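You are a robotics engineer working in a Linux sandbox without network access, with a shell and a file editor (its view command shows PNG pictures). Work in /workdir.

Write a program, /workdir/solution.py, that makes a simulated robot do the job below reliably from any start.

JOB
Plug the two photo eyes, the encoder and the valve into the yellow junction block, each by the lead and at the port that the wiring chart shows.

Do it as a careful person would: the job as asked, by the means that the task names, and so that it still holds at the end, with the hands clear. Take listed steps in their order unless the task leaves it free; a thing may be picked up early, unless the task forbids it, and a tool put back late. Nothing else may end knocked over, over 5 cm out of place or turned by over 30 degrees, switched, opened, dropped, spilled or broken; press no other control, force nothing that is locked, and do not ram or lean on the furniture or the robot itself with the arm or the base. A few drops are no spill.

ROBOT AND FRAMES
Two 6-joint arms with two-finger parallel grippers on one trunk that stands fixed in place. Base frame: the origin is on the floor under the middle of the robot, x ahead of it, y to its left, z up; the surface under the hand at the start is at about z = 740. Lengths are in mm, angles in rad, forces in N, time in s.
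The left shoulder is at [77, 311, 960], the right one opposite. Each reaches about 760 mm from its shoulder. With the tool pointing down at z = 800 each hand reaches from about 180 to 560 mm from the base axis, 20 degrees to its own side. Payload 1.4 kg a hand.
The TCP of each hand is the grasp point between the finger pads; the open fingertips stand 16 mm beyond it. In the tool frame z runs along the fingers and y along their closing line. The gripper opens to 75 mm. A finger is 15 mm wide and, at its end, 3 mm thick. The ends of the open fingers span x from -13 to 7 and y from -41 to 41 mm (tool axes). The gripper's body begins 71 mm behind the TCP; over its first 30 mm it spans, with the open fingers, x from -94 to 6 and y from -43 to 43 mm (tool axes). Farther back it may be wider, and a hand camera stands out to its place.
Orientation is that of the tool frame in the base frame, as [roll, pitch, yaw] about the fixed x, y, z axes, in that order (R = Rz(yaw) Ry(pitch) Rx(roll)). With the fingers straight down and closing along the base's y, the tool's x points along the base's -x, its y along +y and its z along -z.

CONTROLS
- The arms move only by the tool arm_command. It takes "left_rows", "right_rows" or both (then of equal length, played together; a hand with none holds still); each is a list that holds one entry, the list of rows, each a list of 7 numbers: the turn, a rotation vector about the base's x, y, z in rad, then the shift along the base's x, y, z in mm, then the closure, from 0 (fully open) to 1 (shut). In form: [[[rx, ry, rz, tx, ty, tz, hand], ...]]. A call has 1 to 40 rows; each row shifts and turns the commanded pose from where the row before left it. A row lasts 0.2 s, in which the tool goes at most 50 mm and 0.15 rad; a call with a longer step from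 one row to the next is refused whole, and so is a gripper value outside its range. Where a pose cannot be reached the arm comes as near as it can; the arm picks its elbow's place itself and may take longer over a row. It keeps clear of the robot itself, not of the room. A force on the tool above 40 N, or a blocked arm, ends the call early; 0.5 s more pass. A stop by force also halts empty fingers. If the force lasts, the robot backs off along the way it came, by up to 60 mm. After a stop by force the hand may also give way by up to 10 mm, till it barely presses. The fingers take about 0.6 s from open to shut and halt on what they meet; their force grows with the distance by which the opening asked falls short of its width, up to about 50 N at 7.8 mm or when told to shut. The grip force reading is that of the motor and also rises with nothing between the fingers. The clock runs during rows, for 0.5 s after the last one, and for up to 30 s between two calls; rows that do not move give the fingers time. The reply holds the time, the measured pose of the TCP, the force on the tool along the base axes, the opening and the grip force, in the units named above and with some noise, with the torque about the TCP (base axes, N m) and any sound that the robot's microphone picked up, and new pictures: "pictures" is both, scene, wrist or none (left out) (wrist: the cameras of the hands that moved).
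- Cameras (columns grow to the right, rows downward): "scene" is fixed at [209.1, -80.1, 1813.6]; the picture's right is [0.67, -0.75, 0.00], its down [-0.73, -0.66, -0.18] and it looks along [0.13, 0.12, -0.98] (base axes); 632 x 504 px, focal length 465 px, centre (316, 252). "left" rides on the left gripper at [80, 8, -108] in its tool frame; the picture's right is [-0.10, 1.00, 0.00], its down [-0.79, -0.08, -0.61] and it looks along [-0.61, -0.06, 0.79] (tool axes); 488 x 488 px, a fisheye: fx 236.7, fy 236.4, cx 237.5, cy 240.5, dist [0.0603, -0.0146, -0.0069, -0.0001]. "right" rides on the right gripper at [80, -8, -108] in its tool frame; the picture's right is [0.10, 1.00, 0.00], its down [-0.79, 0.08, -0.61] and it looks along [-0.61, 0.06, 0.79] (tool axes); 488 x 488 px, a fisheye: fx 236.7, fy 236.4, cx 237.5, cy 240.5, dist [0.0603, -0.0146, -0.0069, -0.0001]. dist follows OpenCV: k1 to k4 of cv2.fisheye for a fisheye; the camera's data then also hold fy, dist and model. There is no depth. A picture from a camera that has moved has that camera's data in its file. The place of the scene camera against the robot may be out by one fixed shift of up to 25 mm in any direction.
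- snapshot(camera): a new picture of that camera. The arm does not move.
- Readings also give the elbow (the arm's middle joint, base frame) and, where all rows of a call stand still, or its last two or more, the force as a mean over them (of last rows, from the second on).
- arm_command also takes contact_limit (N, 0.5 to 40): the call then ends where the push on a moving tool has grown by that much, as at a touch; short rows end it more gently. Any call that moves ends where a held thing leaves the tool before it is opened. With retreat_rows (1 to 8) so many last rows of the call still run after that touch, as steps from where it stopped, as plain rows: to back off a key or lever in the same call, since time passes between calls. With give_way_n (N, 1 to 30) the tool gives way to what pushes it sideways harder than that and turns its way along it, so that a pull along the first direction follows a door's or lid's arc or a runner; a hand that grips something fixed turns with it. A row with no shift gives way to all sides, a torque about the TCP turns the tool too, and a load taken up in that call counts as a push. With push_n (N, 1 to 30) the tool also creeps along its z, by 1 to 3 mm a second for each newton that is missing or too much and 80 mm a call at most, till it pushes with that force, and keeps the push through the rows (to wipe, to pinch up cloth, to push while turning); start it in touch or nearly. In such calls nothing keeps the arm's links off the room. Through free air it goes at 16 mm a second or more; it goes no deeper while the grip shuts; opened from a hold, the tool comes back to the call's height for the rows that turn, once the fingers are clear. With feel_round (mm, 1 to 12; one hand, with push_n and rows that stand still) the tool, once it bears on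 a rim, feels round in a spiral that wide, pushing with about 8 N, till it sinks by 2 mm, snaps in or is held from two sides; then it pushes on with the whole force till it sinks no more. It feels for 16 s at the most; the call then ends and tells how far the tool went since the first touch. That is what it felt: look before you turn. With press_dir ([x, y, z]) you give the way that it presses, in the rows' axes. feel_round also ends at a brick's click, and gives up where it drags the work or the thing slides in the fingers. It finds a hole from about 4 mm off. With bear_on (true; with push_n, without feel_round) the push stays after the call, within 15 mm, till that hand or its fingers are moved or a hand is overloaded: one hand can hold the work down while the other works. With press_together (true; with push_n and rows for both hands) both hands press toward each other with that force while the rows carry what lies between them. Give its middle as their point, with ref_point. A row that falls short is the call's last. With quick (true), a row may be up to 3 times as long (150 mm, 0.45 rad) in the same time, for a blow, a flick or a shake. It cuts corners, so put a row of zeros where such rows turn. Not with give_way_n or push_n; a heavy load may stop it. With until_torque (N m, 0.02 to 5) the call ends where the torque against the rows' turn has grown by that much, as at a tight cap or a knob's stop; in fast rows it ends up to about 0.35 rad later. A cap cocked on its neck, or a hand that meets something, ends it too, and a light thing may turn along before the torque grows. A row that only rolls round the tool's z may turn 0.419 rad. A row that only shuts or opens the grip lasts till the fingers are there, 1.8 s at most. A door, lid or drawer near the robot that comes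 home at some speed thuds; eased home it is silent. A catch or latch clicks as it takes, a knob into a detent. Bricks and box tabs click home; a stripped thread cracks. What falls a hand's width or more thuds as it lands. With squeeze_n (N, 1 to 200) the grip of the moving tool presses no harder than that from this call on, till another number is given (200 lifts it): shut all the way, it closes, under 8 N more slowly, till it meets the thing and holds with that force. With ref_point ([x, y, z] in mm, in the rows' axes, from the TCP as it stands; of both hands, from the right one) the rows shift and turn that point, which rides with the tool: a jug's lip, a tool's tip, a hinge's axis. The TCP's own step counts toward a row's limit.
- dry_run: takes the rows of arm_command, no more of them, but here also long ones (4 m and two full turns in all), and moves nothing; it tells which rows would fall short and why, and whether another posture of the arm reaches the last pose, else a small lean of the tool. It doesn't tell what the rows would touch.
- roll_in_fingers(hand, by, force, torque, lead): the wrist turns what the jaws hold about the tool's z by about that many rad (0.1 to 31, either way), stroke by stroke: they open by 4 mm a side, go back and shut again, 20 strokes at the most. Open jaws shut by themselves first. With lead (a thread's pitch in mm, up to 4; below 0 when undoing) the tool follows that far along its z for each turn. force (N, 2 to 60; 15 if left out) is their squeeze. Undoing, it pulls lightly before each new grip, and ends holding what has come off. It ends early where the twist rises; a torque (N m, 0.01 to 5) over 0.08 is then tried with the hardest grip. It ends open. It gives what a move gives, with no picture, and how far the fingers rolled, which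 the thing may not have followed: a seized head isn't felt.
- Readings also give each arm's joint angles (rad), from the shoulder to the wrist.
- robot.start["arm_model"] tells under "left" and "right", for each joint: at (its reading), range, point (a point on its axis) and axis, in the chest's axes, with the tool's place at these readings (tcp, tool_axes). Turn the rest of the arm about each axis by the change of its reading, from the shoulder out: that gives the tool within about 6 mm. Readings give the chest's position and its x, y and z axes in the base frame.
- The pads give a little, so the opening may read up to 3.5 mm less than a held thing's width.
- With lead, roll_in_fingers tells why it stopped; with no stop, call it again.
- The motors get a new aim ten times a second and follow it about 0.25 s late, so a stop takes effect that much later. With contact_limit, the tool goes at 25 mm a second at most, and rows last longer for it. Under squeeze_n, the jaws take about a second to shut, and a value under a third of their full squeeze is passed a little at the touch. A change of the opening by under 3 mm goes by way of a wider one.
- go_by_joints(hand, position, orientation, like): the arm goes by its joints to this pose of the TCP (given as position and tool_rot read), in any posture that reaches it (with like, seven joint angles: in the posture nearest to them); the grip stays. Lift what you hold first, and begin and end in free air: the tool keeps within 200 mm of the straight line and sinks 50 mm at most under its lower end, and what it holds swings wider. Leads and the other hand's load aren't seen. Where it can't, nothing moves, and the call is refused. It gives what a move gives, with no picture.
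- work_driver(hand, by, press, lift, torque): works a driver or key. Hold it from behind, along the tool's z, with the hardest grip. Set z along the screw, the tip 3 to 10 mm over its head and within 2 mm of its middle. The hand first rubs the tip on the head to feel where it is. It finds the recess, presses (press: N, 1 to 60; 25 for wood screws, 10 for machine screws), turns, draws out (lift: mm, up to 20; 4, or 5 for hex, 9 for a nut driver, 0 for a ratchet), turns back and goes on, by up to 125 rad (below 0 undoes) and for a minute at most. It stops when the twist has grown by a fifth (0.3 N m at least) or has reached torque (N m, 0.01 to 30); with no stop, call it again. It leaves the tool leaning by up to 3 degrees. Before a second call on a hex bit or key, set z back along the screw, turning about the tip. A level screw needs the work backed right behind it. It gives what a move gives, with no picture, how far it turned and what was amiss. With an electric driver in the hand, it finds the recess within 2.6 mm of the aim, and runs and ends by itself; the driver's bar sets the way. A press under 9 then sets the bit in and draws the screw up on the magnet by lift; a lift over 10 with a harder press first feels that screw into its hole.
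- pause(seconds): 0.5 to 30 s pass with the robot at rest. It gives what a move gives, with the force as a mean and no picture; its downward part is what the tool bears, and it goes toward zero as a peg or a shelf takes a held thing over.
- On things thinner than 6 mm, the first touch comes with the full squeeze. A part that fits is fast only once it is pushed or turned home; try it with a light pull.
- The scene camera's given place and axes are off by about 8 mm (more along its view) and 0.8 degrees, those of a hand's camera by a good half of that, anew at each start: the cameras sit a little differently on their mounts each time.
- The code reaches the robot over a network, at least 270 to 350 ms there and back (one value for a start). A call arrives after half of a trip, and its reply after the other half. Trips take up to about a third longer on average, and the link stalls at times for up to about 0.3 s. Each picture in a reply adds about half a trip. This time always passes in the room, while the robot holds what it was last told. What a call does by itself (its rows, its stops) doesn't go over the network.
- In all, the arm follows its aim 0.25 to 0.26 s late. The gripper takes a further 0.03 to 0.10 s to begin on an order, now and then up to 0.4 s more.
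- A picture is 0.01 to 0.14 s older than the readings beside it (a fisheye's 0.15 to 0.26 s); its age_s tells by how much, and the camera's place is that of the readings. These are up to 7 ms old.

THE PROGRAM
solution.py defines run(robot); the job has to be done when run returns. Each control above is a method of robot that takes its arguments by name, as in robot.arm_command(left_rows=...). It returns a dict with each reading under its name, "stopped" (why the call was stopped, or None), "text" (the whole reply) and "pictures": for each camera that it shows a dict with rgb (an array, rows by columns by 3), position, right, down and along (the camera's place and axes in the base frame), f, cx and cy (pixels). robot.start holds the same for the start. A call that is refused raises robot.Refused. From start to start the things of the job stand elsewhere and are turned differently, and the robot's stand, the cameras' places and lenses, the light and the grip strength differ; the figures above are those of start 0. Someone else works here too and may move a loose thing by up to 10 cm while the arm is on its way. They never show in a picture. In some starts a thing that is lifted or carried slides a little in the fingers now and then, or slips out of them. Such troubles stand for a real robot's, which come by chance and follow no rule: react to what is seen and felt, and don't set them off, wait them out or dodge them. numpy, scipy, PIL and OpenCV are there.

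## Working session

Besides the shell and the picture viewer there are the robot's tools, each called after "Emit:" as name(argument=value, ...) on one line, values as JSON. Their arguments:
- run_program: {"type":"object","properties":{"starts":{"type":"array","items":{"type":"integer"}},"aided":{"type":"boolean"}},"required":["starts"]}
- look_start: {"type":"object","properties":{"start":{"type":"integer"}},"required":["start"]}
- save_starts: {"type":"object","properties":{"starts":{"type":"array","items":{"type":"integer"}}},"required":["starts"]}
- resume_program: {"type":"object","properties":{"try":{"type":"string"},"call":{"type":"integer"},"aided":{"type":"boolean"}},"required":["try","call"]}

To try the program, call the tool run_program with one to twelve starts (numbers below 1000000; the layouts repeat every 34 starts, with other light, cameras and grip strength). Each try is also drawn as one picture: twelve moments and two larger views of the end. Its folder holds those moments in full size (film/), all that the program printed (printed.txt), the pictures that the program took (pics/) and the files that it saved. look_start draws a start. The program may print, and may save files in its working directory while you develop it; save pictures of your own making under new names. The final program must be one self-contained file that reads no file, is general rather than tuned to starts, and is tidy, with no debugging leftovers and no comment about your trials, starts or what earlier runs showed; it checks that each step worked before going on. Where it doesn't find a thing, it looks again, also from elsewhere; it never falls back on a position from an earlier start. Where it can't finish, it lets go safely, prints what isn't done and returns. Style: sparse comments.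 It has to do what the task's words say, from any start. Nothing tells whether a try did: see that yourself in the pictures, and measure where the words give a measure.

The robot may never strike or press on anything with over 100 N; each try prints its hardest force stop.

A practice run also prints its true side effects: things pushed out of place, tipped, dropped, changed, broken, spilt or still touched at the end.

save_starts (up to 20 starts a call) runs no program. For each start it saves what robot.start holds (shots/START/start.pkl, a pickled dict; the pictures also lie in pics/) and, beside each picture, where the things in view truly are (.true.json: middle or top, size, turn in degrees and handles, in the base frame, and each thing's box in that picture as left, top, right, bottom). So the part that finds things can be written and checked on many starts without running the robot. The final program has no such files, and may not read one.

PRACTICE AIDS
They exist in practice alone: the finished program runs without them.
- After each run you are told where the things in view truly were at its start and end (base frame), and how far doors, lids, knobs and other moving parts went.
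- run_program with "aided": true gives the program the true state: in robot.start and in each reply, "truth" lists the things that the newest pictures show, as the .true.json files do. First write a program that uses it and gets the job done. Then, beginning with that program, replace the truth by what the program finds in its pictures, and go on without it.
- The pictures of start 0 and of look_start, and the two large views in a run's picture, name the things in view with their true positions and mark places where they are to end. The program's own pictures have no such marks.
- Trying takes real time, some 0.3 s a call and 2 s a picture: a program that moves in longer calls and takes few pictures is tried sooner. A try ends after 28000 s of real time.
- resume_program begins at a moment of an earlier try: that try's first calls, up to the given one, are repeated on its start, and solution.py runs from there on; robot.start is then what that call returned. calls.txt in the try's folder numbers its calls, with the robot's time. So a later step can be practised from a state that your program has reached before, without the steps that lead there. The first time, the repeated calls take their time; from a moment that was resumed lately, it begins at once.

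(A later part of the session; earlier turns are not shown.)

View /workdir/view/m0.png

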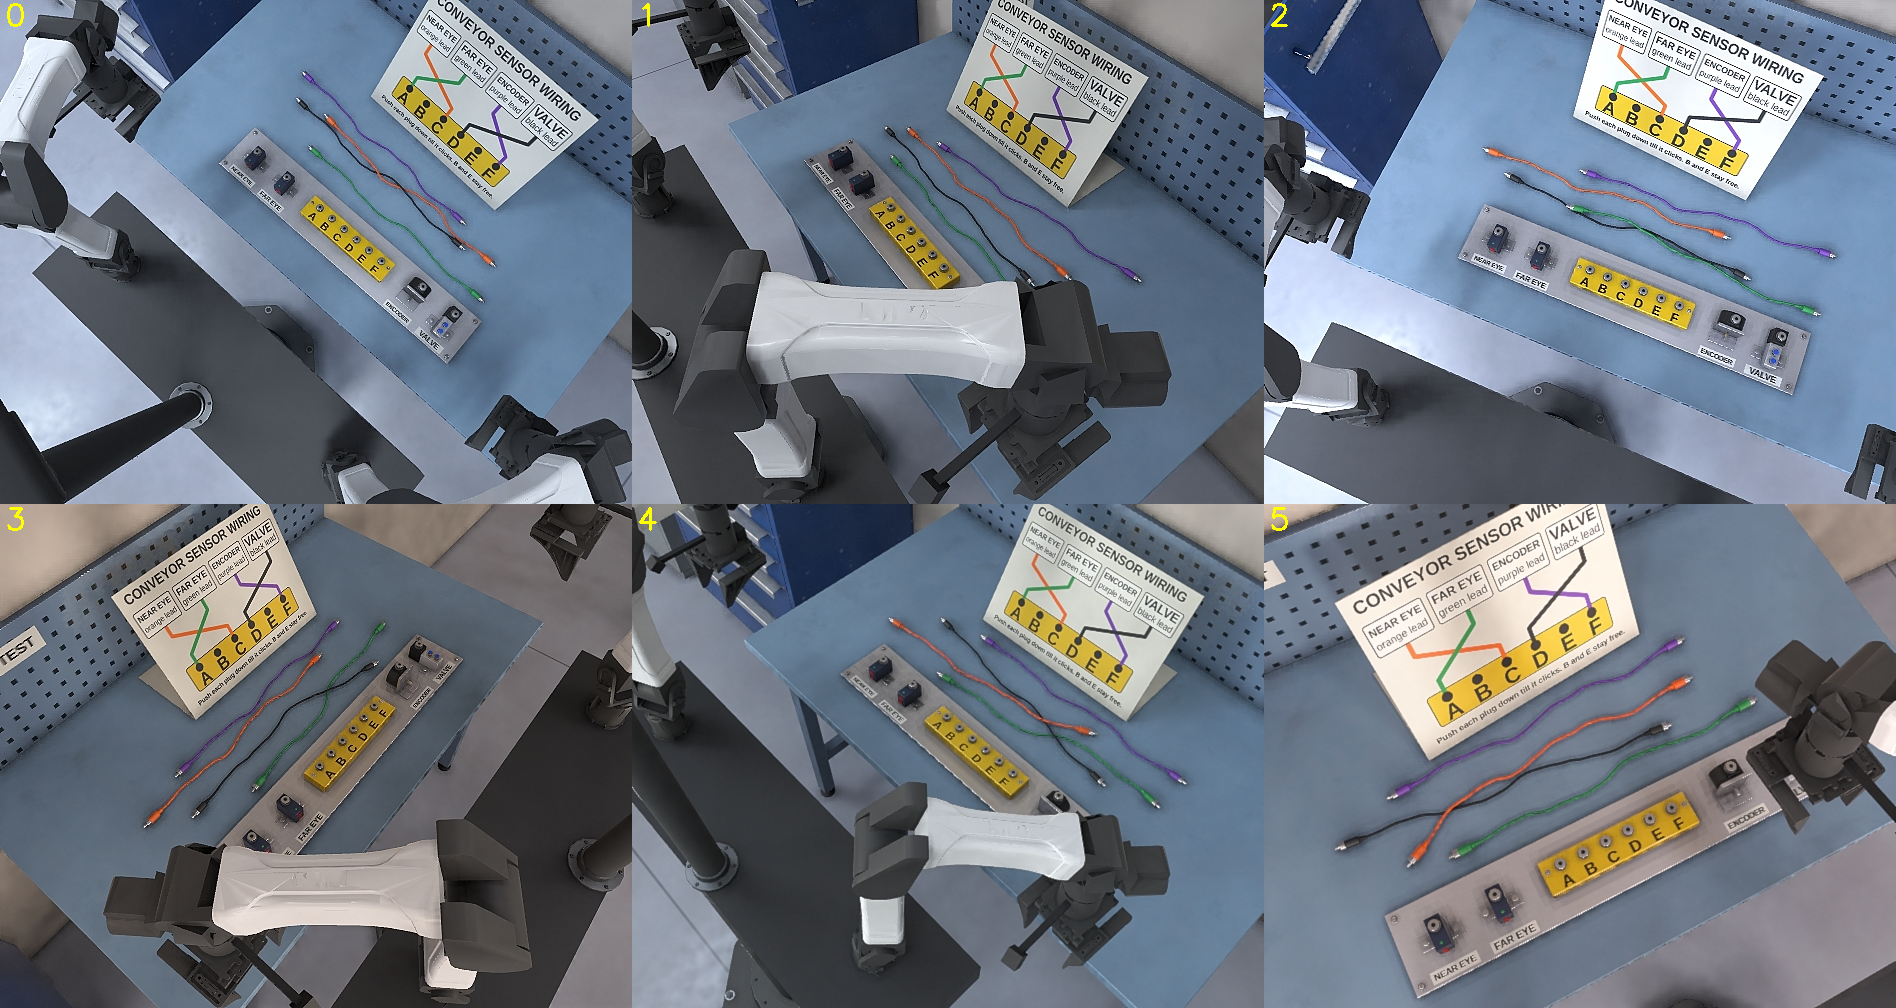

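View /workdir/view/m1.png

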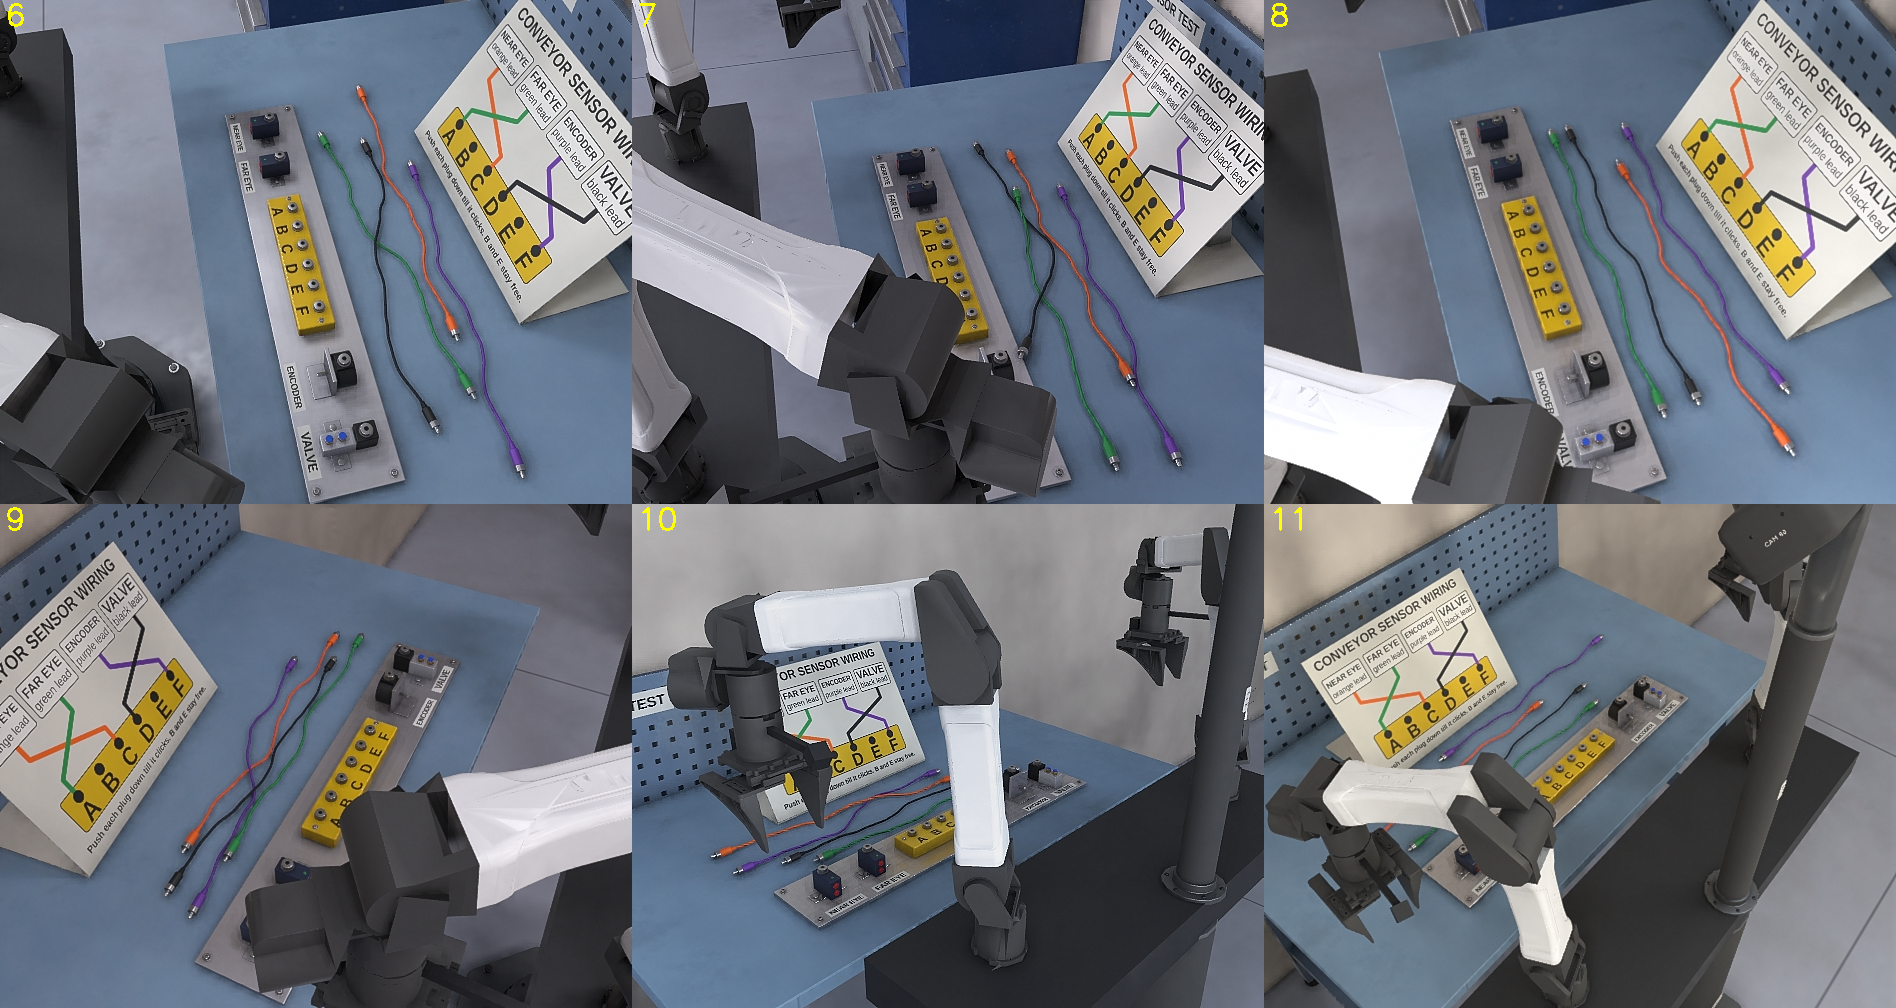

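View /workdir/view/m2.png

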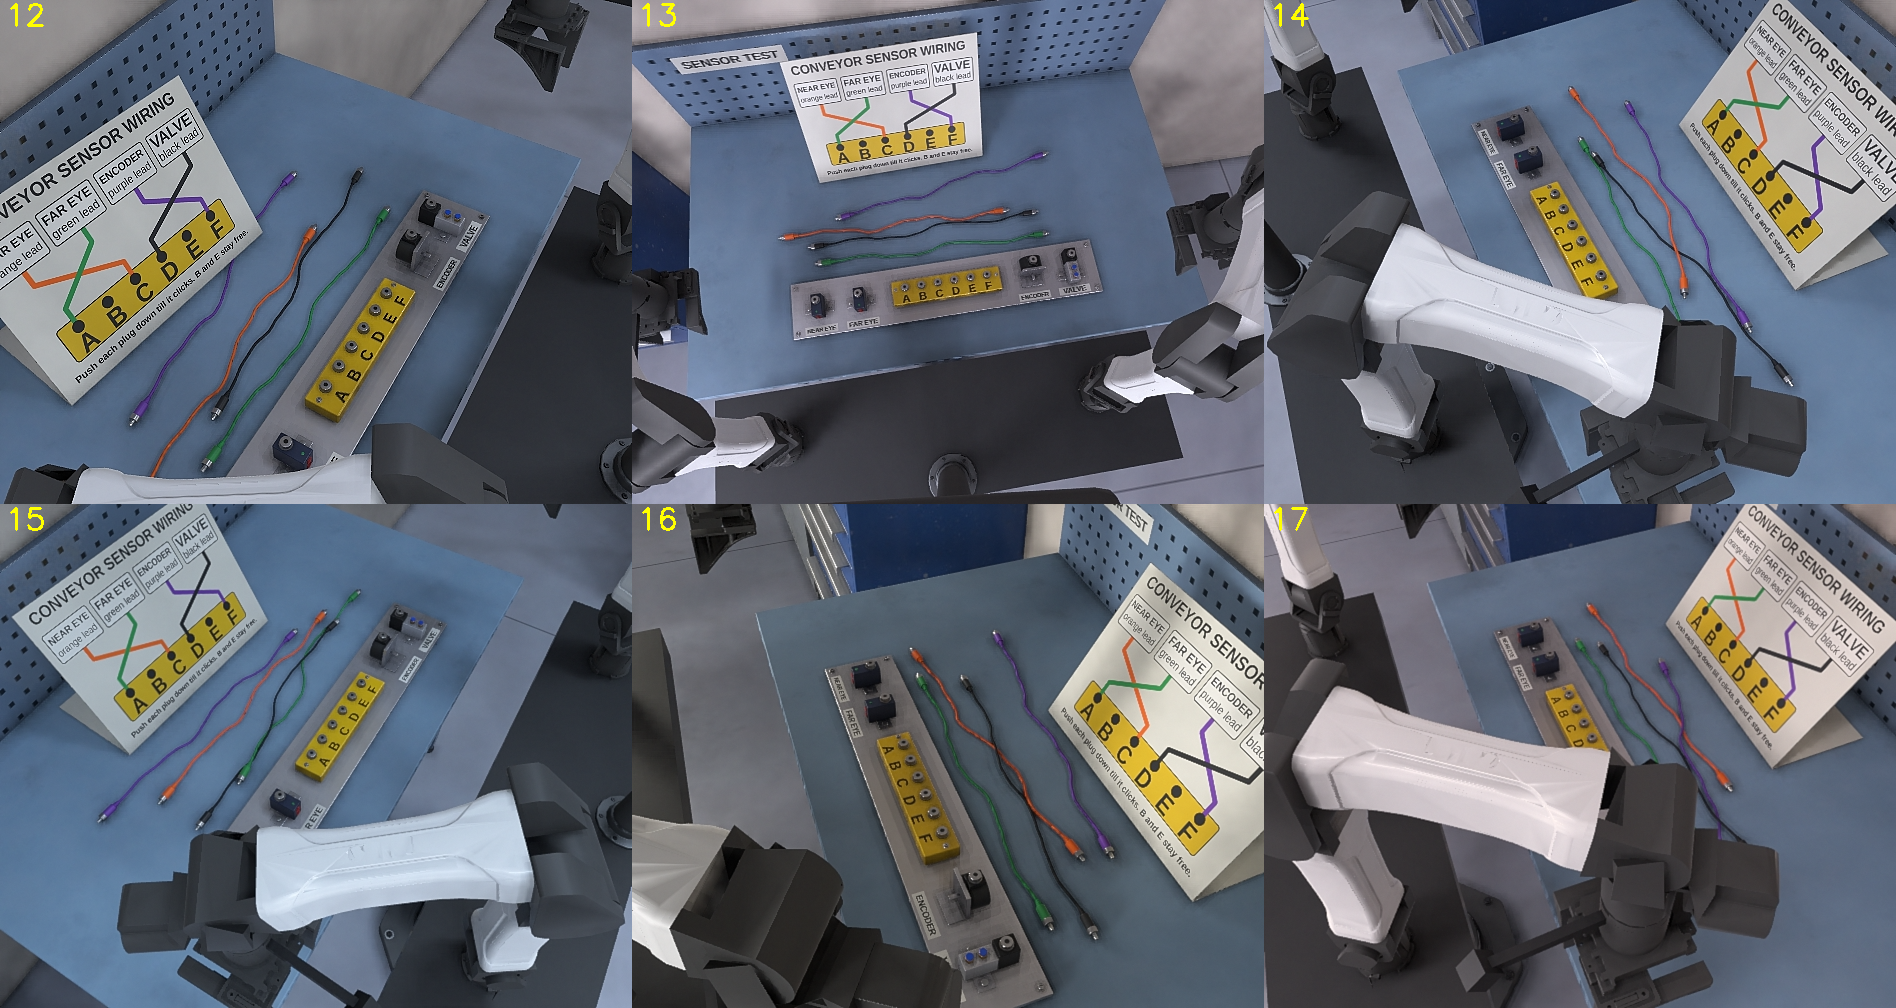

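View /workdir/view/m3.png

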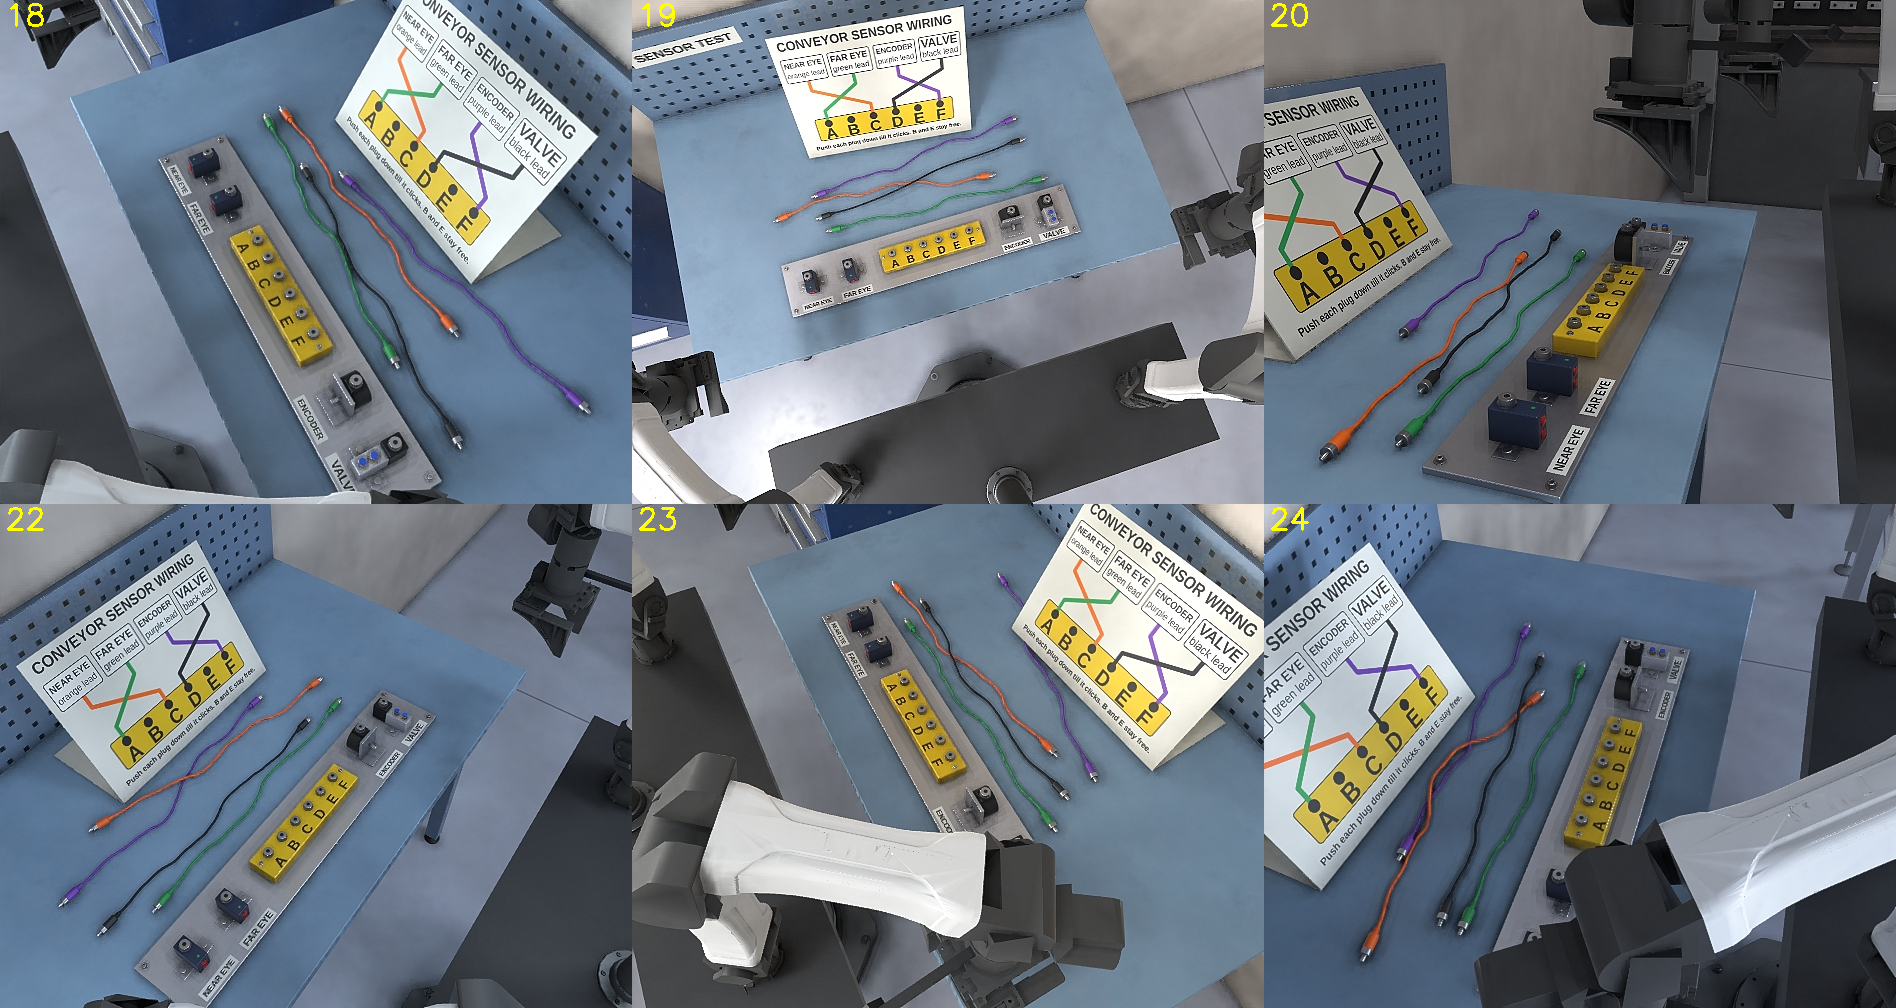

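View /workdir/view/m4.png

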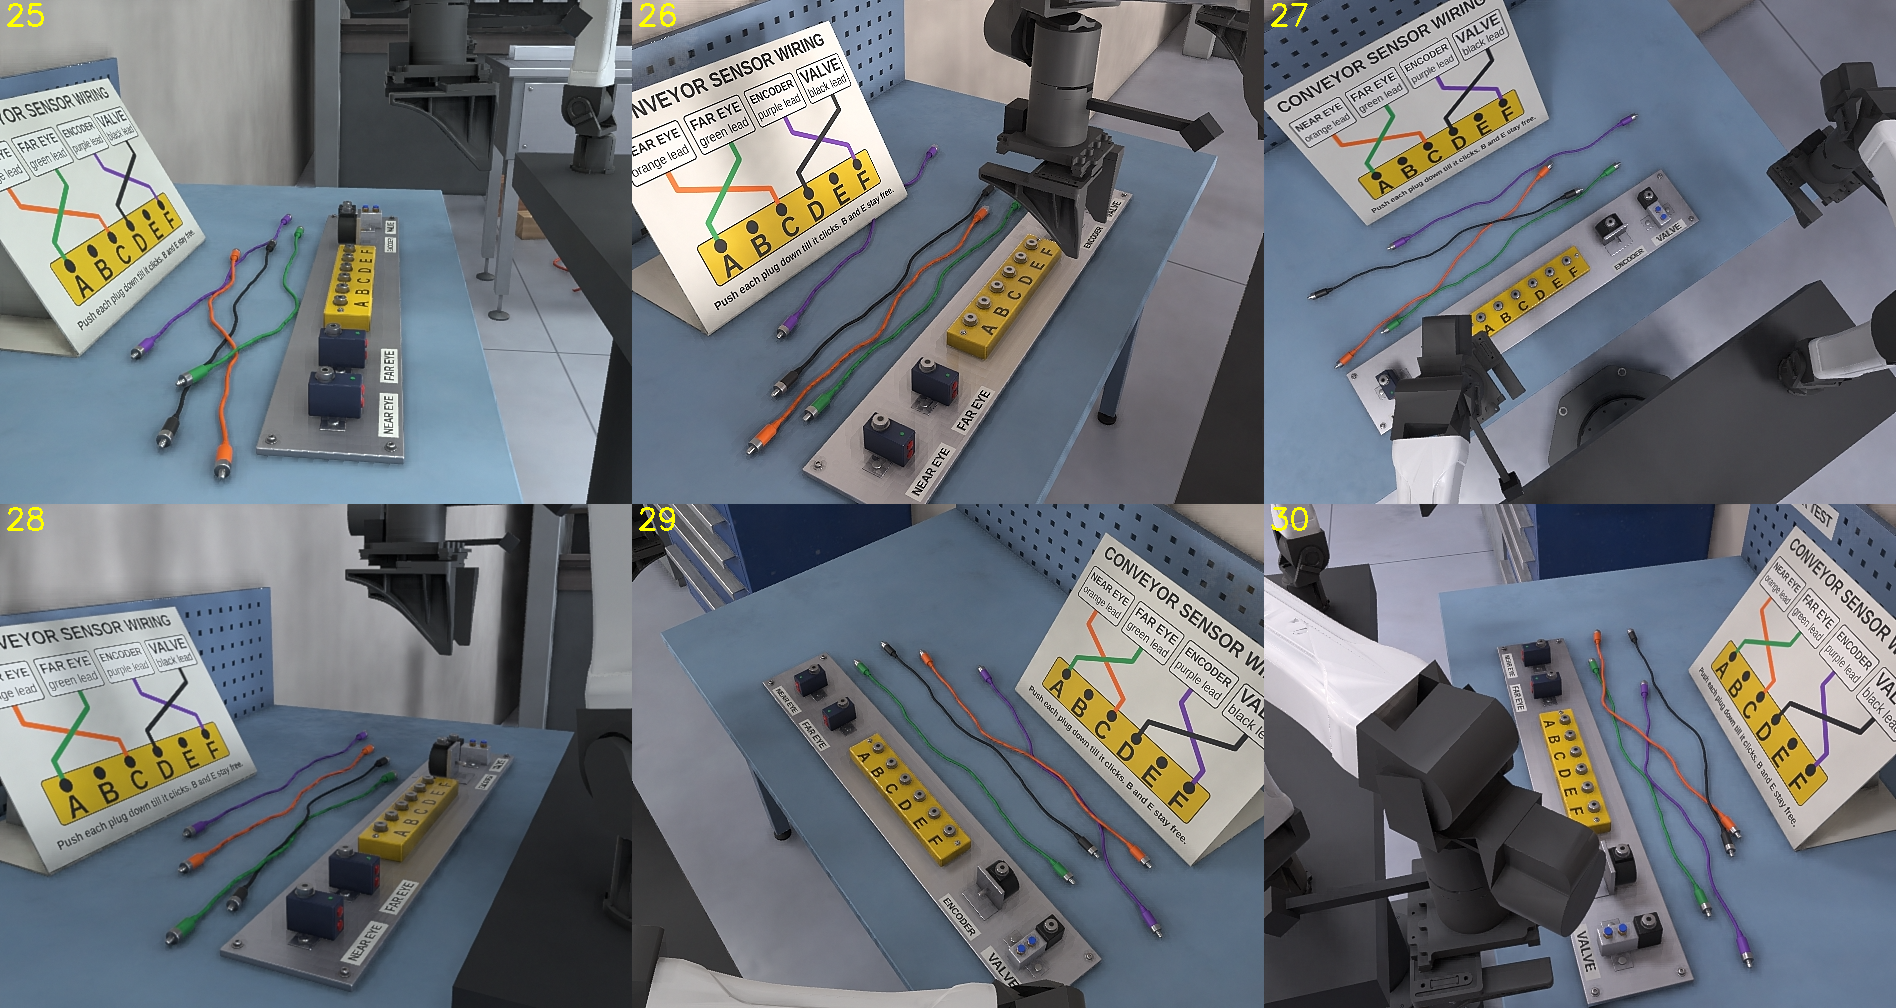

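```bash
cd /workdir; cat > dev/stats.py <<'E'
import json, numpy as np, os
for i in range(34):
    f=f'shots/{i}/pics/000_scene.true.json'
    if not os.path.exists(f): continue
    T={}
    for c in ['scene','left','right']:
        for t in json.load(open(f'shots/{i}/pics/000_{c}.true.json'))['things']:
            T[(t['name'],tuple(t['centre']))]=t
    s=f'{i:2d} '
    for col in ['green','black','orange','purple']:
        P=sorted([t for k,t in T.items() if k[0]==col+' plug'],key=lambda t:-t['centre'][1])
        s+=col[0]+':'+' '.join('(%d,%d,%d %d)'%(*t['centre'],t['yaw']) for t in P)+' '
    other={k[0] for k in T if 'plug' not in k[0] and 'lead' not in k[0]}
    print(s,other or '')
E
python3 dev/stats.py
```

```text
 0 g:(556,206,747 -1) (543,-313,747 178) b:(630,314,746 -5) (611,-203,747 -180) o:(644,232,747 173) (628,-282,747 -1) p:(695,353,747 176) (662,-165,747 -3)  
 1 g:(547,232,747 179) (543,-288,747 179) b:(590,326,747 178) (578,-194,747 178) o:(632,290,747 -179) (644,-229,747 2) p:(664,203,747 -171) (748,-310,747 10)  
 2 g:(569,122,750 -174) (548,-394,746 1) b:(582,275,747 173) (566,-243,746 -7) o:(621,344,747 -179) (631,-176,747 1) p:(654,127,747 -178) (677,-392,747 3)  
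 3 g:(532,190,747 2) (589,-323,747 4) b:(585,304,747 -177) (535,-205,746 -17) o:(643,377,747 -180) (650,-143,747 1) p:(677,261,747 -180) (684,-258,747 1)  
 4 g:(588,89,747 7) (669,-416,747 -7) b:(703,204,747 172) (630,-310,746 -7) o:(619,289,747 -173) (703,-220,747 24) p:(736,100,747 -179) (749,-420,747 2)  
 5 g:(593,216,747 -179) (607,-303,747 -179) b:(682,366,747 -4) (634,-151,747 174) o:(619,281,746 27) (692,-227,747 -178) p:(725,265,747 -176) (762,-253,747 4)  
 6 g:(592,156,747 8) (681,-351,747 7) b:(663,122,747 -174) (614,-386,746 10) o:(691,260,747 180) (692,-259,747 1) p:(729,50,747 177) (709,-469,747 -2)  
 7 g:(612,179,747 -23) (566,-339,747 177) b:(583,330,747 -175) (513,-156,754 -22) o:(637,290,747 1) (639,-229,747 1) p:(693,164,747 174) (645,-353,747 -5)  
 8 g:(542,261,747 179) (534,-258,747 179) b:(573,262,747 -179) (585,-257,747 -179) o:(633,156,747 -176) (673,-360,747 9) p:(673,237,747 180) (707,-281,747 11)  
 9 g:(599,237,747 -179) (620,-282,747 -178) b:(644,320,747 -178) (640,-198,746 1) o:(661,250,747 1) (666,-267,747 -1) p:(596,335,747 4) (705,-166,747 -176)  
10 g:(538,231,747 178) (529,-289,747 179) b:(572,277,747 180) (583,-242,747 -179) o:(678,357,747 -3) (606,-156,747 173) p:(603,355,747 -1) (653,-152,747 -7)  
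11 g:(506,223,747 177) (486,-296,747 177) b:(614,180,746 -21) (544,-323,747 178) o:(578,304,747 178) (586,-215,747 -2) p:(633,24,747 179) (627,-496,747 0)  
12 g:(437,202,747 180) (440,-317,747 180) b:(472,135,747 -175) (527,-382,747 -174) o:(486,305,747 -176) (529,-213,747 5) p:(566,200,746 6) (633,-311,746 176)  
13 g:(447,226,747 178) (437,-294,747 178) b:(491,239,747 179) (496,-280,747 -180) o:(526,309,747 178) (512,-211,747 -1) p:(558,170,747 -170) (649,-342,747 10)  
14 g:(510,158,747 -2) (488,-361,747 177) b:(518,110,747 -176) (583,-405,747 3) o:(554,303,747 -179) (525,-208,746 -28) p:(642,212,747 173) (581,-304,747 -6)  
15 g:(543,178,747 -12) (591,-332,747 -7) b:(551,288,747 179) (588,-227,746 -8) o:(636,282,747 178) (623,-237,747 -1) p:(702,362,747 174) (649,-155,747 -5)  
16 g:(586,264,747 179) (592,-255,747 -180) b:(663,231,747 -178) (642,-287,746 0) o:(601,342,747 8) (680,-170,747 9) p:(770,338,747 175) (727,-180,747 -4)  
17 g:(532,247,747 180) (543,-273,747 -179) b:(572,218,747 -177) (598,-300,747 5) o:(600,348,747 -177) (633,-172,747 -179) p:(664,123,747 171) (559,-385,747 -10)  
18 g:(593,348,747 174) (543,-169,747 174) b:(598,205,747 175) (556,-312,747 175) o:(630,351,747 -178) (648,-168,747 2) p:(655,155,747 -171) (741,-357,747 10)  
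19 g:(606,214,747 177) (584,-305,747 177) b:(646,229,747 -176) (699,-288,746 1) o:(672,331,747 -171) (631,-183,747 171) p:(705,227,747 -174) (761,-290,747 7)  
20 g:(543,316,747 179) (538,-204,747 179) b:(572,227,747 -177) (611,-291,747 -176) o:(597,355,747 -177) (625,-164,747 3) p:(661,120,747 -177) (696,-399,747 4)  
22 g:(596,254,747 -179) (610,-265,747 -179) b:(638,333,747 179) (632,-187,747 179) o:(788,212,747 165) (680,-293,747 -10) p:(726,335,747 -2) (749,-178,747 -2)  
23 g:(533,249,747 -179) (547,-270,747 -179) b:(587,288,747 180) (597,-228,746 7) o:(557,366,747 4) (627,-146,747 8) p:(778,281,746 -6) (668,-222,747 169)  
24 g:(554,272,747 179) (553,-247,747 179) b:(587,268,746 -175) (631,-251,746 5) o:(659,340,746 4) (606,-156,747 159) p:(682,191,747 -179) (686,-329,747 1)  
25 g:(592,248,751 -27) (546,-252,747 178) b:(589,342,747 -179) (582,-178,747 174) o:(530,378,747 9) (630,-126,747 -162) p:(668,187,747 170) (579,-325,747 169)  
26 g:(544,283,747 178) (531,-236,747 178) b:(597,273,747 178) (591,-247,747 179) o:(567,348,747 180) (567,-171,747 0) p:(659,196,747 -171) (743,-315,747 -170)  
27 g:(535,244,747 3) (559,-275,747 -177) b:(664,326,746 -12) (561,-183,747 172) o:(530,347,747 -171) (631,-164,747 14) p:(666,153,747 175) (628,-365,747 -4)  
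28 g:(457,296,747 -177) (434,-219,747 169) b:(441,220,747 -167) (473,-293,746 -8) o:(534,169,747 178) (521,-350,747 -1) p:(590,84,747 177) (568,-435,747 -2)  
29 g:(587,286,747 -179) (600,-233,747 -179) b:(651,297,747 179) (658,-222,747 -180) o:(693,238,747 171) (709,-279,746 -3) p:(754,142,747 170) (646,-361,747 -13)  
30 g:(541,159,747 176) (553,-360,747 -179) b:(638,235,747 177) (622,-279,747 -9) o:(570,248,746 -14) (637,-253,747 -168) p:(611,72,747 -17) (578,-437,747 -7)  
31 g:(593,275,747 -180) (605,-244,747 -179) b:(633,268,747 -8) (645,-248,747 -179) o:(641,400,747 2) (673,-116,747 2) p:(720,226,747 178) (702,-293,747 -2)  
32 g:(548,230,747 0) (534,-289,747 178) b:(583,202,746 -16) (648,-300,747 -173) o:(623,272,747 -18) (648,-229,747 -6) p:(659,139,747 -11) (552,-367,747 169)  
33 g:(580,263,747 -179) (595,-256,747 -179) b:(627,361,747 177) (613,-158,747 178) o:(628,439,747 -174) (683,-78,747 6) p:(743,300,747 177) (719,-219,747 -2)  
```

```bash
cd /workdir; cat > dev/kin.py <<'E'
import numpy as np
from scipy.spatial.transform import Rotation as Rot

def rv(v): return Rot.from_rotvec(np.asarray(v,float)).as_matrix()
def logr(R): return Rot.from_matrix(R).as_rotvec()
def unit(v):
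    v=np.asarray(v,float); return v/np.linalg.norm(v)

class Kin:
    def __init__(self, start, side):
        m=start['arm_model'][side]
        C=np.array(start['chest axes'],float).T; c=np.array(start['chest position'],float)
        self.idx=[i for i,a in enumerate(m['axis']) if np.linalg.norm(a)>.5]
        self.at=np.array(m['at'])[self.idx]
        self.lim=np.array(m['range'])[self.idx]
        self.pt=np.array(m['point'])[self.idx]@C.T+c
        self.ax=np.array([unit(a) for a in np.array(m['axis'])[self.idx]@C.T])
        self.p0=C@np.array(m['tcp'])+c
        self.R0=Rot.from_matrix(C@np.array(m['tool_axes']).T).as_matrix()
    def fk(self,q,jac=False):
        R=np.eye(3); t=np.zeros(3); A=[];P=[]
        for a,p,d in zip(self.ax,self.pt,np.asarray(q)-self.at):
            A.append(R@a);P.append(R@p+t)
            K=np.array([[0,-a[2],a[1]],[a[2],0,-a[0]],[-a[1],a[0],0]])
            Q=np.eye(3)+np.sin(d)*K+(1-np.cos(d))*K@K
            t=t+R@(p-Q@p); R=R@Q
        p=R@self.p0+t; R=R@self.R0
        if not jac: return p,R
        A=np.array(A);P=np.array(P)
        return p,R,np.vstack([np.cross(A,p-P).T,A.T]),P
    def ik(self,p,R,q=None,margin=0.03,it=60):
        q=self.at.copy() if q is None else np.array(q,float)
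        W=np.array([1,1,1,200,200,200.])
        for _ in range(it):
            pp,RR,J,_P=self.fk(q,True)
            e=np.r_[p-pp,logr(R@RR.T)]*W
            if np.linalg.norm(e)<.05: break
            J=J*W[:,None]
            dq=np.linalg.solve(J.T@J+100*np.eye(6),J.T@e)
            dq*=min(1,.4/np.abs(dq).max())
            q=np.clip(q+dq,self.lim[:,0]+margin,self.lim[:,1]-margin)
        return q,np.linalg.norm(e)
E
cat > dev/t1.py <<'E'
import pickle,sys; sys.path.insert(0,'dev')
from kin import *
s=pickle.load(open('shots/0/start.pkl','rb'))
K=Kin(s,'left')
np.set_printoptions(precision=2,suppress=True)
def frame(d,alpha,beta_dir):
    # d plug dir; n = unit vector perp to d, along which tool z leans
    n=unit(beta_dir-d*(beta_dir@d))
    z=np.cos(alpha)*d+np.sin(alpha)*n
    x=np.sin(alpha)*d-np.cos(alpha)*n
    return np.c_[x,np.cross(z,x),z]
d=np.array([0,1.,0])
for al in [60,75,90,105,120]:
  for y in [100,200,300,400]:
    row=[]
    for b in [0,10,20,30,40,50]:
        R=frame(d,np.radians(al),np.array([np.sin(np.radians(b)),0,-np.cos(np.radians(b))]))
        best=0;q=None
        for x in range(450,820,5):
            q,e=K.ik(np.array([x,y,747.])-R[:,2]*10,R,q)
            if e<.5: best=x;qb=q
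        row.append(best)
    print(al,y,row,qb)
E
python3 dev/t1.py
```

```text
60 100 [0, 485, 520, 555, 585, 620] [ 0.62  1.69  0.24  0.78  2.48 -0.92]
60 200 [525, 560, 595, 630, 660, 690] [ 0.4   1.71  0.24  0.55  2.37 -1.2 ]
60 300 [570, 605, 640, 675, 700, 725] [ 0.22  1.61  0.47  0.3   2.26 -1.39]
60 400 [590, 625, 660, 695, 720, 745] [ 0.04  1.69  0.32  0.28  2.13 -1.54]
75 100 [495, 540, 580, 620, 655, 685] [ 0.52  1.62  0.35  0.48  2.2  -1.16]
75 200 [555, 595, 635, 670, 705, 735] [ 0.33  1.63  0.35  0.38  2.08 -1.33]
75 300 [585, 625, 665, 700, 735, 760] [ 0.15  1.59  0.45  0.26  1.95 -1.47]
75 400 [595, 635, 675, 710, 745, 770] [-0.02  1.64  0.36  0.27  1.82 -1.58]
90 100 [535, 580, 620, 660, 700, 730] [ 0.43  1.63  0.32  0.37  1.89 -1.29]
90 200 [575, 615, 660, 700, 735, 765] [ 0.25  1.59  0.41  0.29  1.76 -1.41]
90 300 [590, 635, 680, 720, 755, 780] [ 0.07  1.56  0.48  0.23  1.63 -1.52]
90 400 [590, 635, 675, 715, 750, 780] [-0.1   1.57  0.44  0.26  1.5  -1.63]
105 100 [565, 605, 650, 690, 725, 755] [ 0.34  1.58  0.42  0.24  1.57 -1.35]
105 200 [590, 630, 675, 715, 750, 780] [ 0.16  1.57  0.44  0.23  1.44 -1.46]
105 300 [595, 635, 680, 720, 760, 790] [-0.01  1.67  0.24  0.36  1.3  -1.57]
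105 400 [580, 625, 670, 710, 745, 775] [-0.18  1.54  0.49  0.28  1.18 -1.69]
120 100 [585, 625, 670, 705, 740, 765] [ 0.26  1.59  0.44  0.17  1.25 -1.4 ]
120 200 [595, 640, 680, 720, 755, 780] [ 0.08  1.57  0.46  0.21  1.11 -1.51]
120 300 [585, 630, 675, 715, 750, 780] [-0.09  1.63  0.32  0.35  0.98 -1.64]
120 400 [560, 605, 645, 690, 725, 755] [-0.26  1.55  0.47  0.38  0.86 -1.79]
```

```bash
cd /workdir; python3 -c "
import pickle,cv2,numpy as np
a=pickle.load(open('shots/25/start.pkl','rb'))['pictures']['scene']['rgb'][0:180,370:530,::-1]
b=pickle.load(open('shots/26/start.pkl','rb'))['pictures']['scene']['rgb'][90:270,330:600,::-1]
c=pickle.load(open('shots/28/start.pkl','rb'))['pictures']['scene']['rgb'][0:180,330:530,::-1]
im=cv2.resize(np.hstack([a,b,c]),None,fx=3,fy=3,interpolation=cv2.INTER_CUBIC)
im=(255*(im/255.)**.6).astype(np.uint8)
cv2.imwrite('view/a.png',im)"
```

```text
(no output)
```

View /workdir/view/a.png

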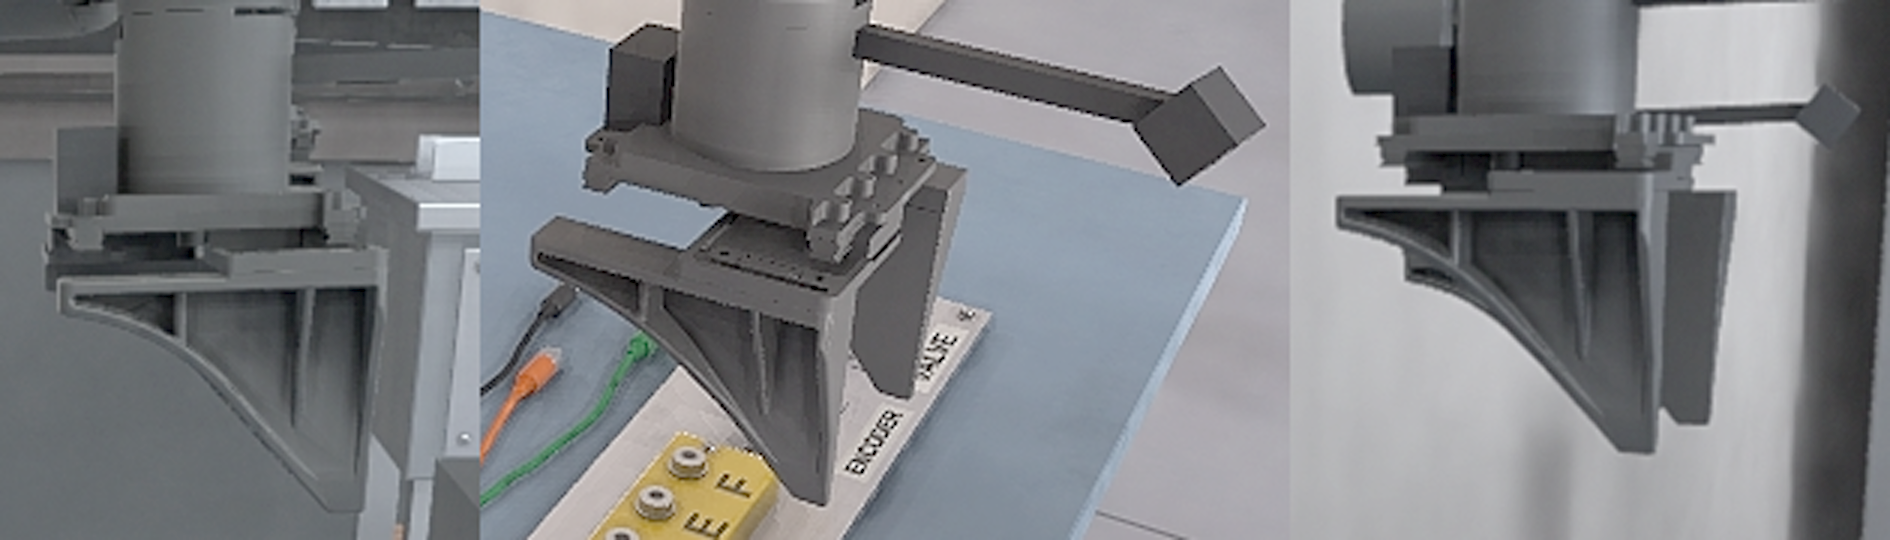

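```bash
cd /workdir; cat > dev/base.py <<'E'
import pickle, time
class Hand:
    def __init__(self, robot, side):
        self.robot=robot; self.side=side; self.kin=Kin(robot.start,side) if 'arm_model' in robot.start else None
        self.r=robot.start; self.grip=0.
        self.cp,self.cR=self.p.copy(),self.R.copy()
    @property
    def p(self): return np.array(self.r[self.side+'_position'])
    @property
    def R(self): return Rot.from_euler('xyz',self.r[self.side+'_tool_rot']).as_matrix()
    @property
    def q(self): return np.delete(self.r[self.side+'_joint angles'],2)
    def rep(self,tag=''):
        r=self.r;s=self.side
        print(tag,'t=%.1f'%r['time_s'],'p',self.p,'err',np.round(self.p-self.cp,1),np.round(np.degrees(logr(self.R@self.cR.T)),1),'F',r[s+'_force'],'T',r[s+'_wrist_torque'],'w',r[s+'_grip_width'],r[s+'_gripper_force'],'q',self.q,r['stopped'] or '')
    def go(self,p=None,R=None,grip=None,speed=40,turn=.14,wait=0,**kw):
        p=self.cp if p is None else np.array(p,float); R=self.cR if R is None else R
        if grip is not None: self.grip=grip
        w=logr(R@self.cR.T); d=p-self.cp
        n=int(max(1,np.ceil(np.linalg.norm(d)/speed),np.ceil(np.linalg.norm(w)/turn)))
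        rows=[[*(w/n),*(d/n),self.grip]]*n+[[0,0,0,0,0,0,self.grip]]*wait
        rows=[[float(v) for v in r] for r in rows]
        self.r=self.robot.arm_command(**{self.side+'_rows':[rows]},**kw)
        self.cp,self.cR=p,R
        return self.r
NS=[0]
def save(r,name):
    pickle.dump(r,open(name+'.pkl','wb'))
def pose(az,pitch,roll=0):
    R0=np.diag([-1.,1,-1])
    return rv([0,0,np.radians(az)])@rv([0,-np.radians(pitch),0])@R0@rv([0,0,np.radians(roll)])
np.set_printoptions(precision=2,suppress=True,linewidth=200)
E
cat > dev/e1.py <<'E'
def run(robot):
    import os; print(os.getcwd())
    t0=time.time()
    L=Hand(robot,'left');Rr=Hand(robot,'right')
    def shot(h,name,cam=None):
        r=robot.snapshot(camera=cam or h.side); save(r,name); 
        return r
    L.go([420,260,900],pose(0,0),wait=2);L.rep(); r=shot(L,'a1'); print(r['text']); print(r.keys())
    L.go([450,220,830],pose(0,0),wait=2);L.rep(); shot(L,'a2')
    L.go([450,60,830],pose(-20,0),wait=2);L.rep(); shot(L,'a3')
    L.go([440,60,810],pose(-20,60),wait=2);L.rep(); shot(L,'a4')
    L.go([440,190,830],pose(-10,60),wait=2);L.rep(); shot(L,'a5')
    L.go([540,220,830],pose(-10,0),wait=2);L.rep(); shot(L,'a6')
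    L.go([550,210,790],pose(-90,0),wait=2);L.rep(); shot(L,'a7')
    L.go([440,190,900],pose(-10,0),wait=2);L.rep()
    Rr.go([450,-220,830],pose(0,0),wait=2);Rr.rep(); shot(Rr,'a8')
    Rr.go([440,-220,830],pose(10,60),wait=2);Rr.rep(); shot(Rr,'a9')
    Rr.go([440,-220,900],pose(10,0),wait=2);Rr.rep()
    print('real',time.time()-t0)
E
cat dev/kin.py dev/base.py dev/e1.py > solution.py
```

```text
(no output)
```

Emit:
run_program(starts=[0], aided=true)

```text
start 0: the program ran to its end; ended at 34 s after 20 calls; force stops 0; side effects: none; picture: runs/004_start0/film.png
truly, at the start (base frame, mm): orange lead middle [632.0, -25.0, 744.0]; orange plug middle [644.0, 232.0, 747.0], turned 173.0 degrees; orange plug middle [628.0, -282.0, 747.0], turned -1.0 degrees; green lead middle [550.0, -54.0, 743.0]; green plug middle [556.0, 206.0, 747.0], turned -1.0 degrees; green plug middle [543.0, -313.0, 747.0], turned 178.0 degrees; purple lead middle [678.0, 94.0, 743.0]; purple plug middle [695.0, 353.0, 747.0], turned 176.0 degrees; purple plug middle [662.0, -165.0, 747.0], turned -3.0 degrees; black lead middle [620.0, 56.0, 744.0]; black plug middle [630.0, 314.0, 746.0], turned -5.0 degrees; black plug middle [611.0, -203.0, 747.0], turned -180.0 degrees
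truly, at the end (base frame, mm): orange lead middle [632.0, -25.0, 744.0]; orange plug middle [644.0, 232.0, 747.0], turned 173.0 degrees; orange plug middle [628.0, -282.0, 747.0], turned -1.0 degrees; green lead middle [550.0, -54.0, 743.0]; green plug middle [556.0, 206.0, 747.0], turned -1.0 degrees; green plug middle [543.0, -313.0, 747.0], turned 178.0 degrees; purple lead middle [678.0, 94.0, 743.0]; purple plug middle [695.0, 353.0, 747.0], turned 176.0 degrees; purple plug middle [662.0, -165.0, 747.0], turned -3.0 degrees; black lead middle [620.0, 56.0, 744.0]; black plug middle [630.0, 314.0, 746.0], turned -5.0 degrees; black plug middle [611.0, -203.0, 747.0], turned -180.0 degrees
/workdir/runs/004_start0
 t=2.5 p [417.  258.3 899.2] err [-3.  -1.7 -0.8] [-0.1  0.2 -0.2] F [-1.5, 0.4, 0.7] T [-0.02, 0.0, 0.03] w 75.0 0.1 q [0.1  0.54 1.46 1.15 1.57 0.1 ] 
taken
dict_keys(['stopped', 'text', 'taken', 'truth', 'pictures'])
 t=5.0 p [448.3 219.4 830.8] err [-1.7 -0.6  0.8] [-0.3  0.2 -0.3] F [-1.9, 0.8, 0.8] T [-0.02, -0.01, 0.01] w 75.0 0.1 q [0.18 0.76 1.38 1.01 1.57 0.18] 
 t=7.5 p [447.5  59.3 830.2] err [-2.5 -0.7  0.2] [-0.4 -0.1 -0.1] F [-0.8, 1.5, 0.6] T [-0.01, -0.01, -0.02] w 75.0 0.1 q [0.54 1.04 0.87 1.23 1.57 0.19] 
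 t=10.9 p [439.9  58.8 810.3] err [-0.1 -1.2  0.3] [-0.3  0.3 -0.3] F [-0.9, -0.4, 0.6] T [0.01, 0.05, -0.04] w 75.0 0.0 q [ 0.64  0.5   2.38 -0.76  1.81  0.15] 
 t=13.5 p [439.7 189.6 830.2] err [-0.3 -0.4  0.2] [-0.2  0.  -0. ] F [2.3, -0.5, -1.6] T [-0.02, 0.02, 0.03] w 75.0 0.0 q [ 0.33  0.29  2.62 -0.81  1.7   0.08] 
 t=16.4 p [533.8 220.7 826.9] err [-6.2  0.7 -3.1] [-0.1 -0.8 -0.1] F [3.9, -1.0, 0.0] T [0.02, 0.01, 0.01] w 75.0 0.0 q [ 0.17  1.24  0.49  1.4   1.57 -0.01] 
 t=20.2 p [545.9 210.  788.4] err [-4.1  0.  -1.6] [-1.8  0.4  0.2] F [-0.6, 1.1, -0.9] T [-0.01, 0.01, 0.0] w 75.0 0.1 q [ 0.26  1.11  0.9   1.14  1.54 -1.31] 
 t=24.0 p [437.  188.8 898.8] err [-3.  -1.2 -1.2] [-0.6 -2.2 -0.2] F [2.4, -0.2, 0.0] T [0.02, 0.02, -0.02] w 75.0 0.0 q [0.28 0.64 1.3  1.17 1.57 0.1 ] 
 t=27.0 p [ 449.1 -220.3  828.4] err [-0.9 -0.3 -1.6] [ 0.3 -0.4  0.1] F [-1.6, -0.6, 0.5] T [0.04, -0.02, 0.03] w 75.2 0.1 q [0.18 0.75 1.4  0.99 1.57 0.18] 
 t=30.5 p [ 440.9 -220.4  830.6] err [ 0.9 -0.4  0.6] [ 0.2  0.  -0. ] F [0.6, -0.1, 0.9] T [-0.02, -0.01, 0.0] w 75.2 0.1 q [ 0.22  0.27  2.65 -0.82  1.61  0.03] 
 t=33.9 p [ 440.  -220.1  901.9] err [ 0.  -0.1  1.9] [ 0.1 -0.3  0.1] F [-1.3, -0.4, 0.3] T [0.0, -0.01, 0.02] w 75.2 0.1 q [0.2  0.65 1.27 1.22 1.57 0.03] 
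real 37.30133247375488
```

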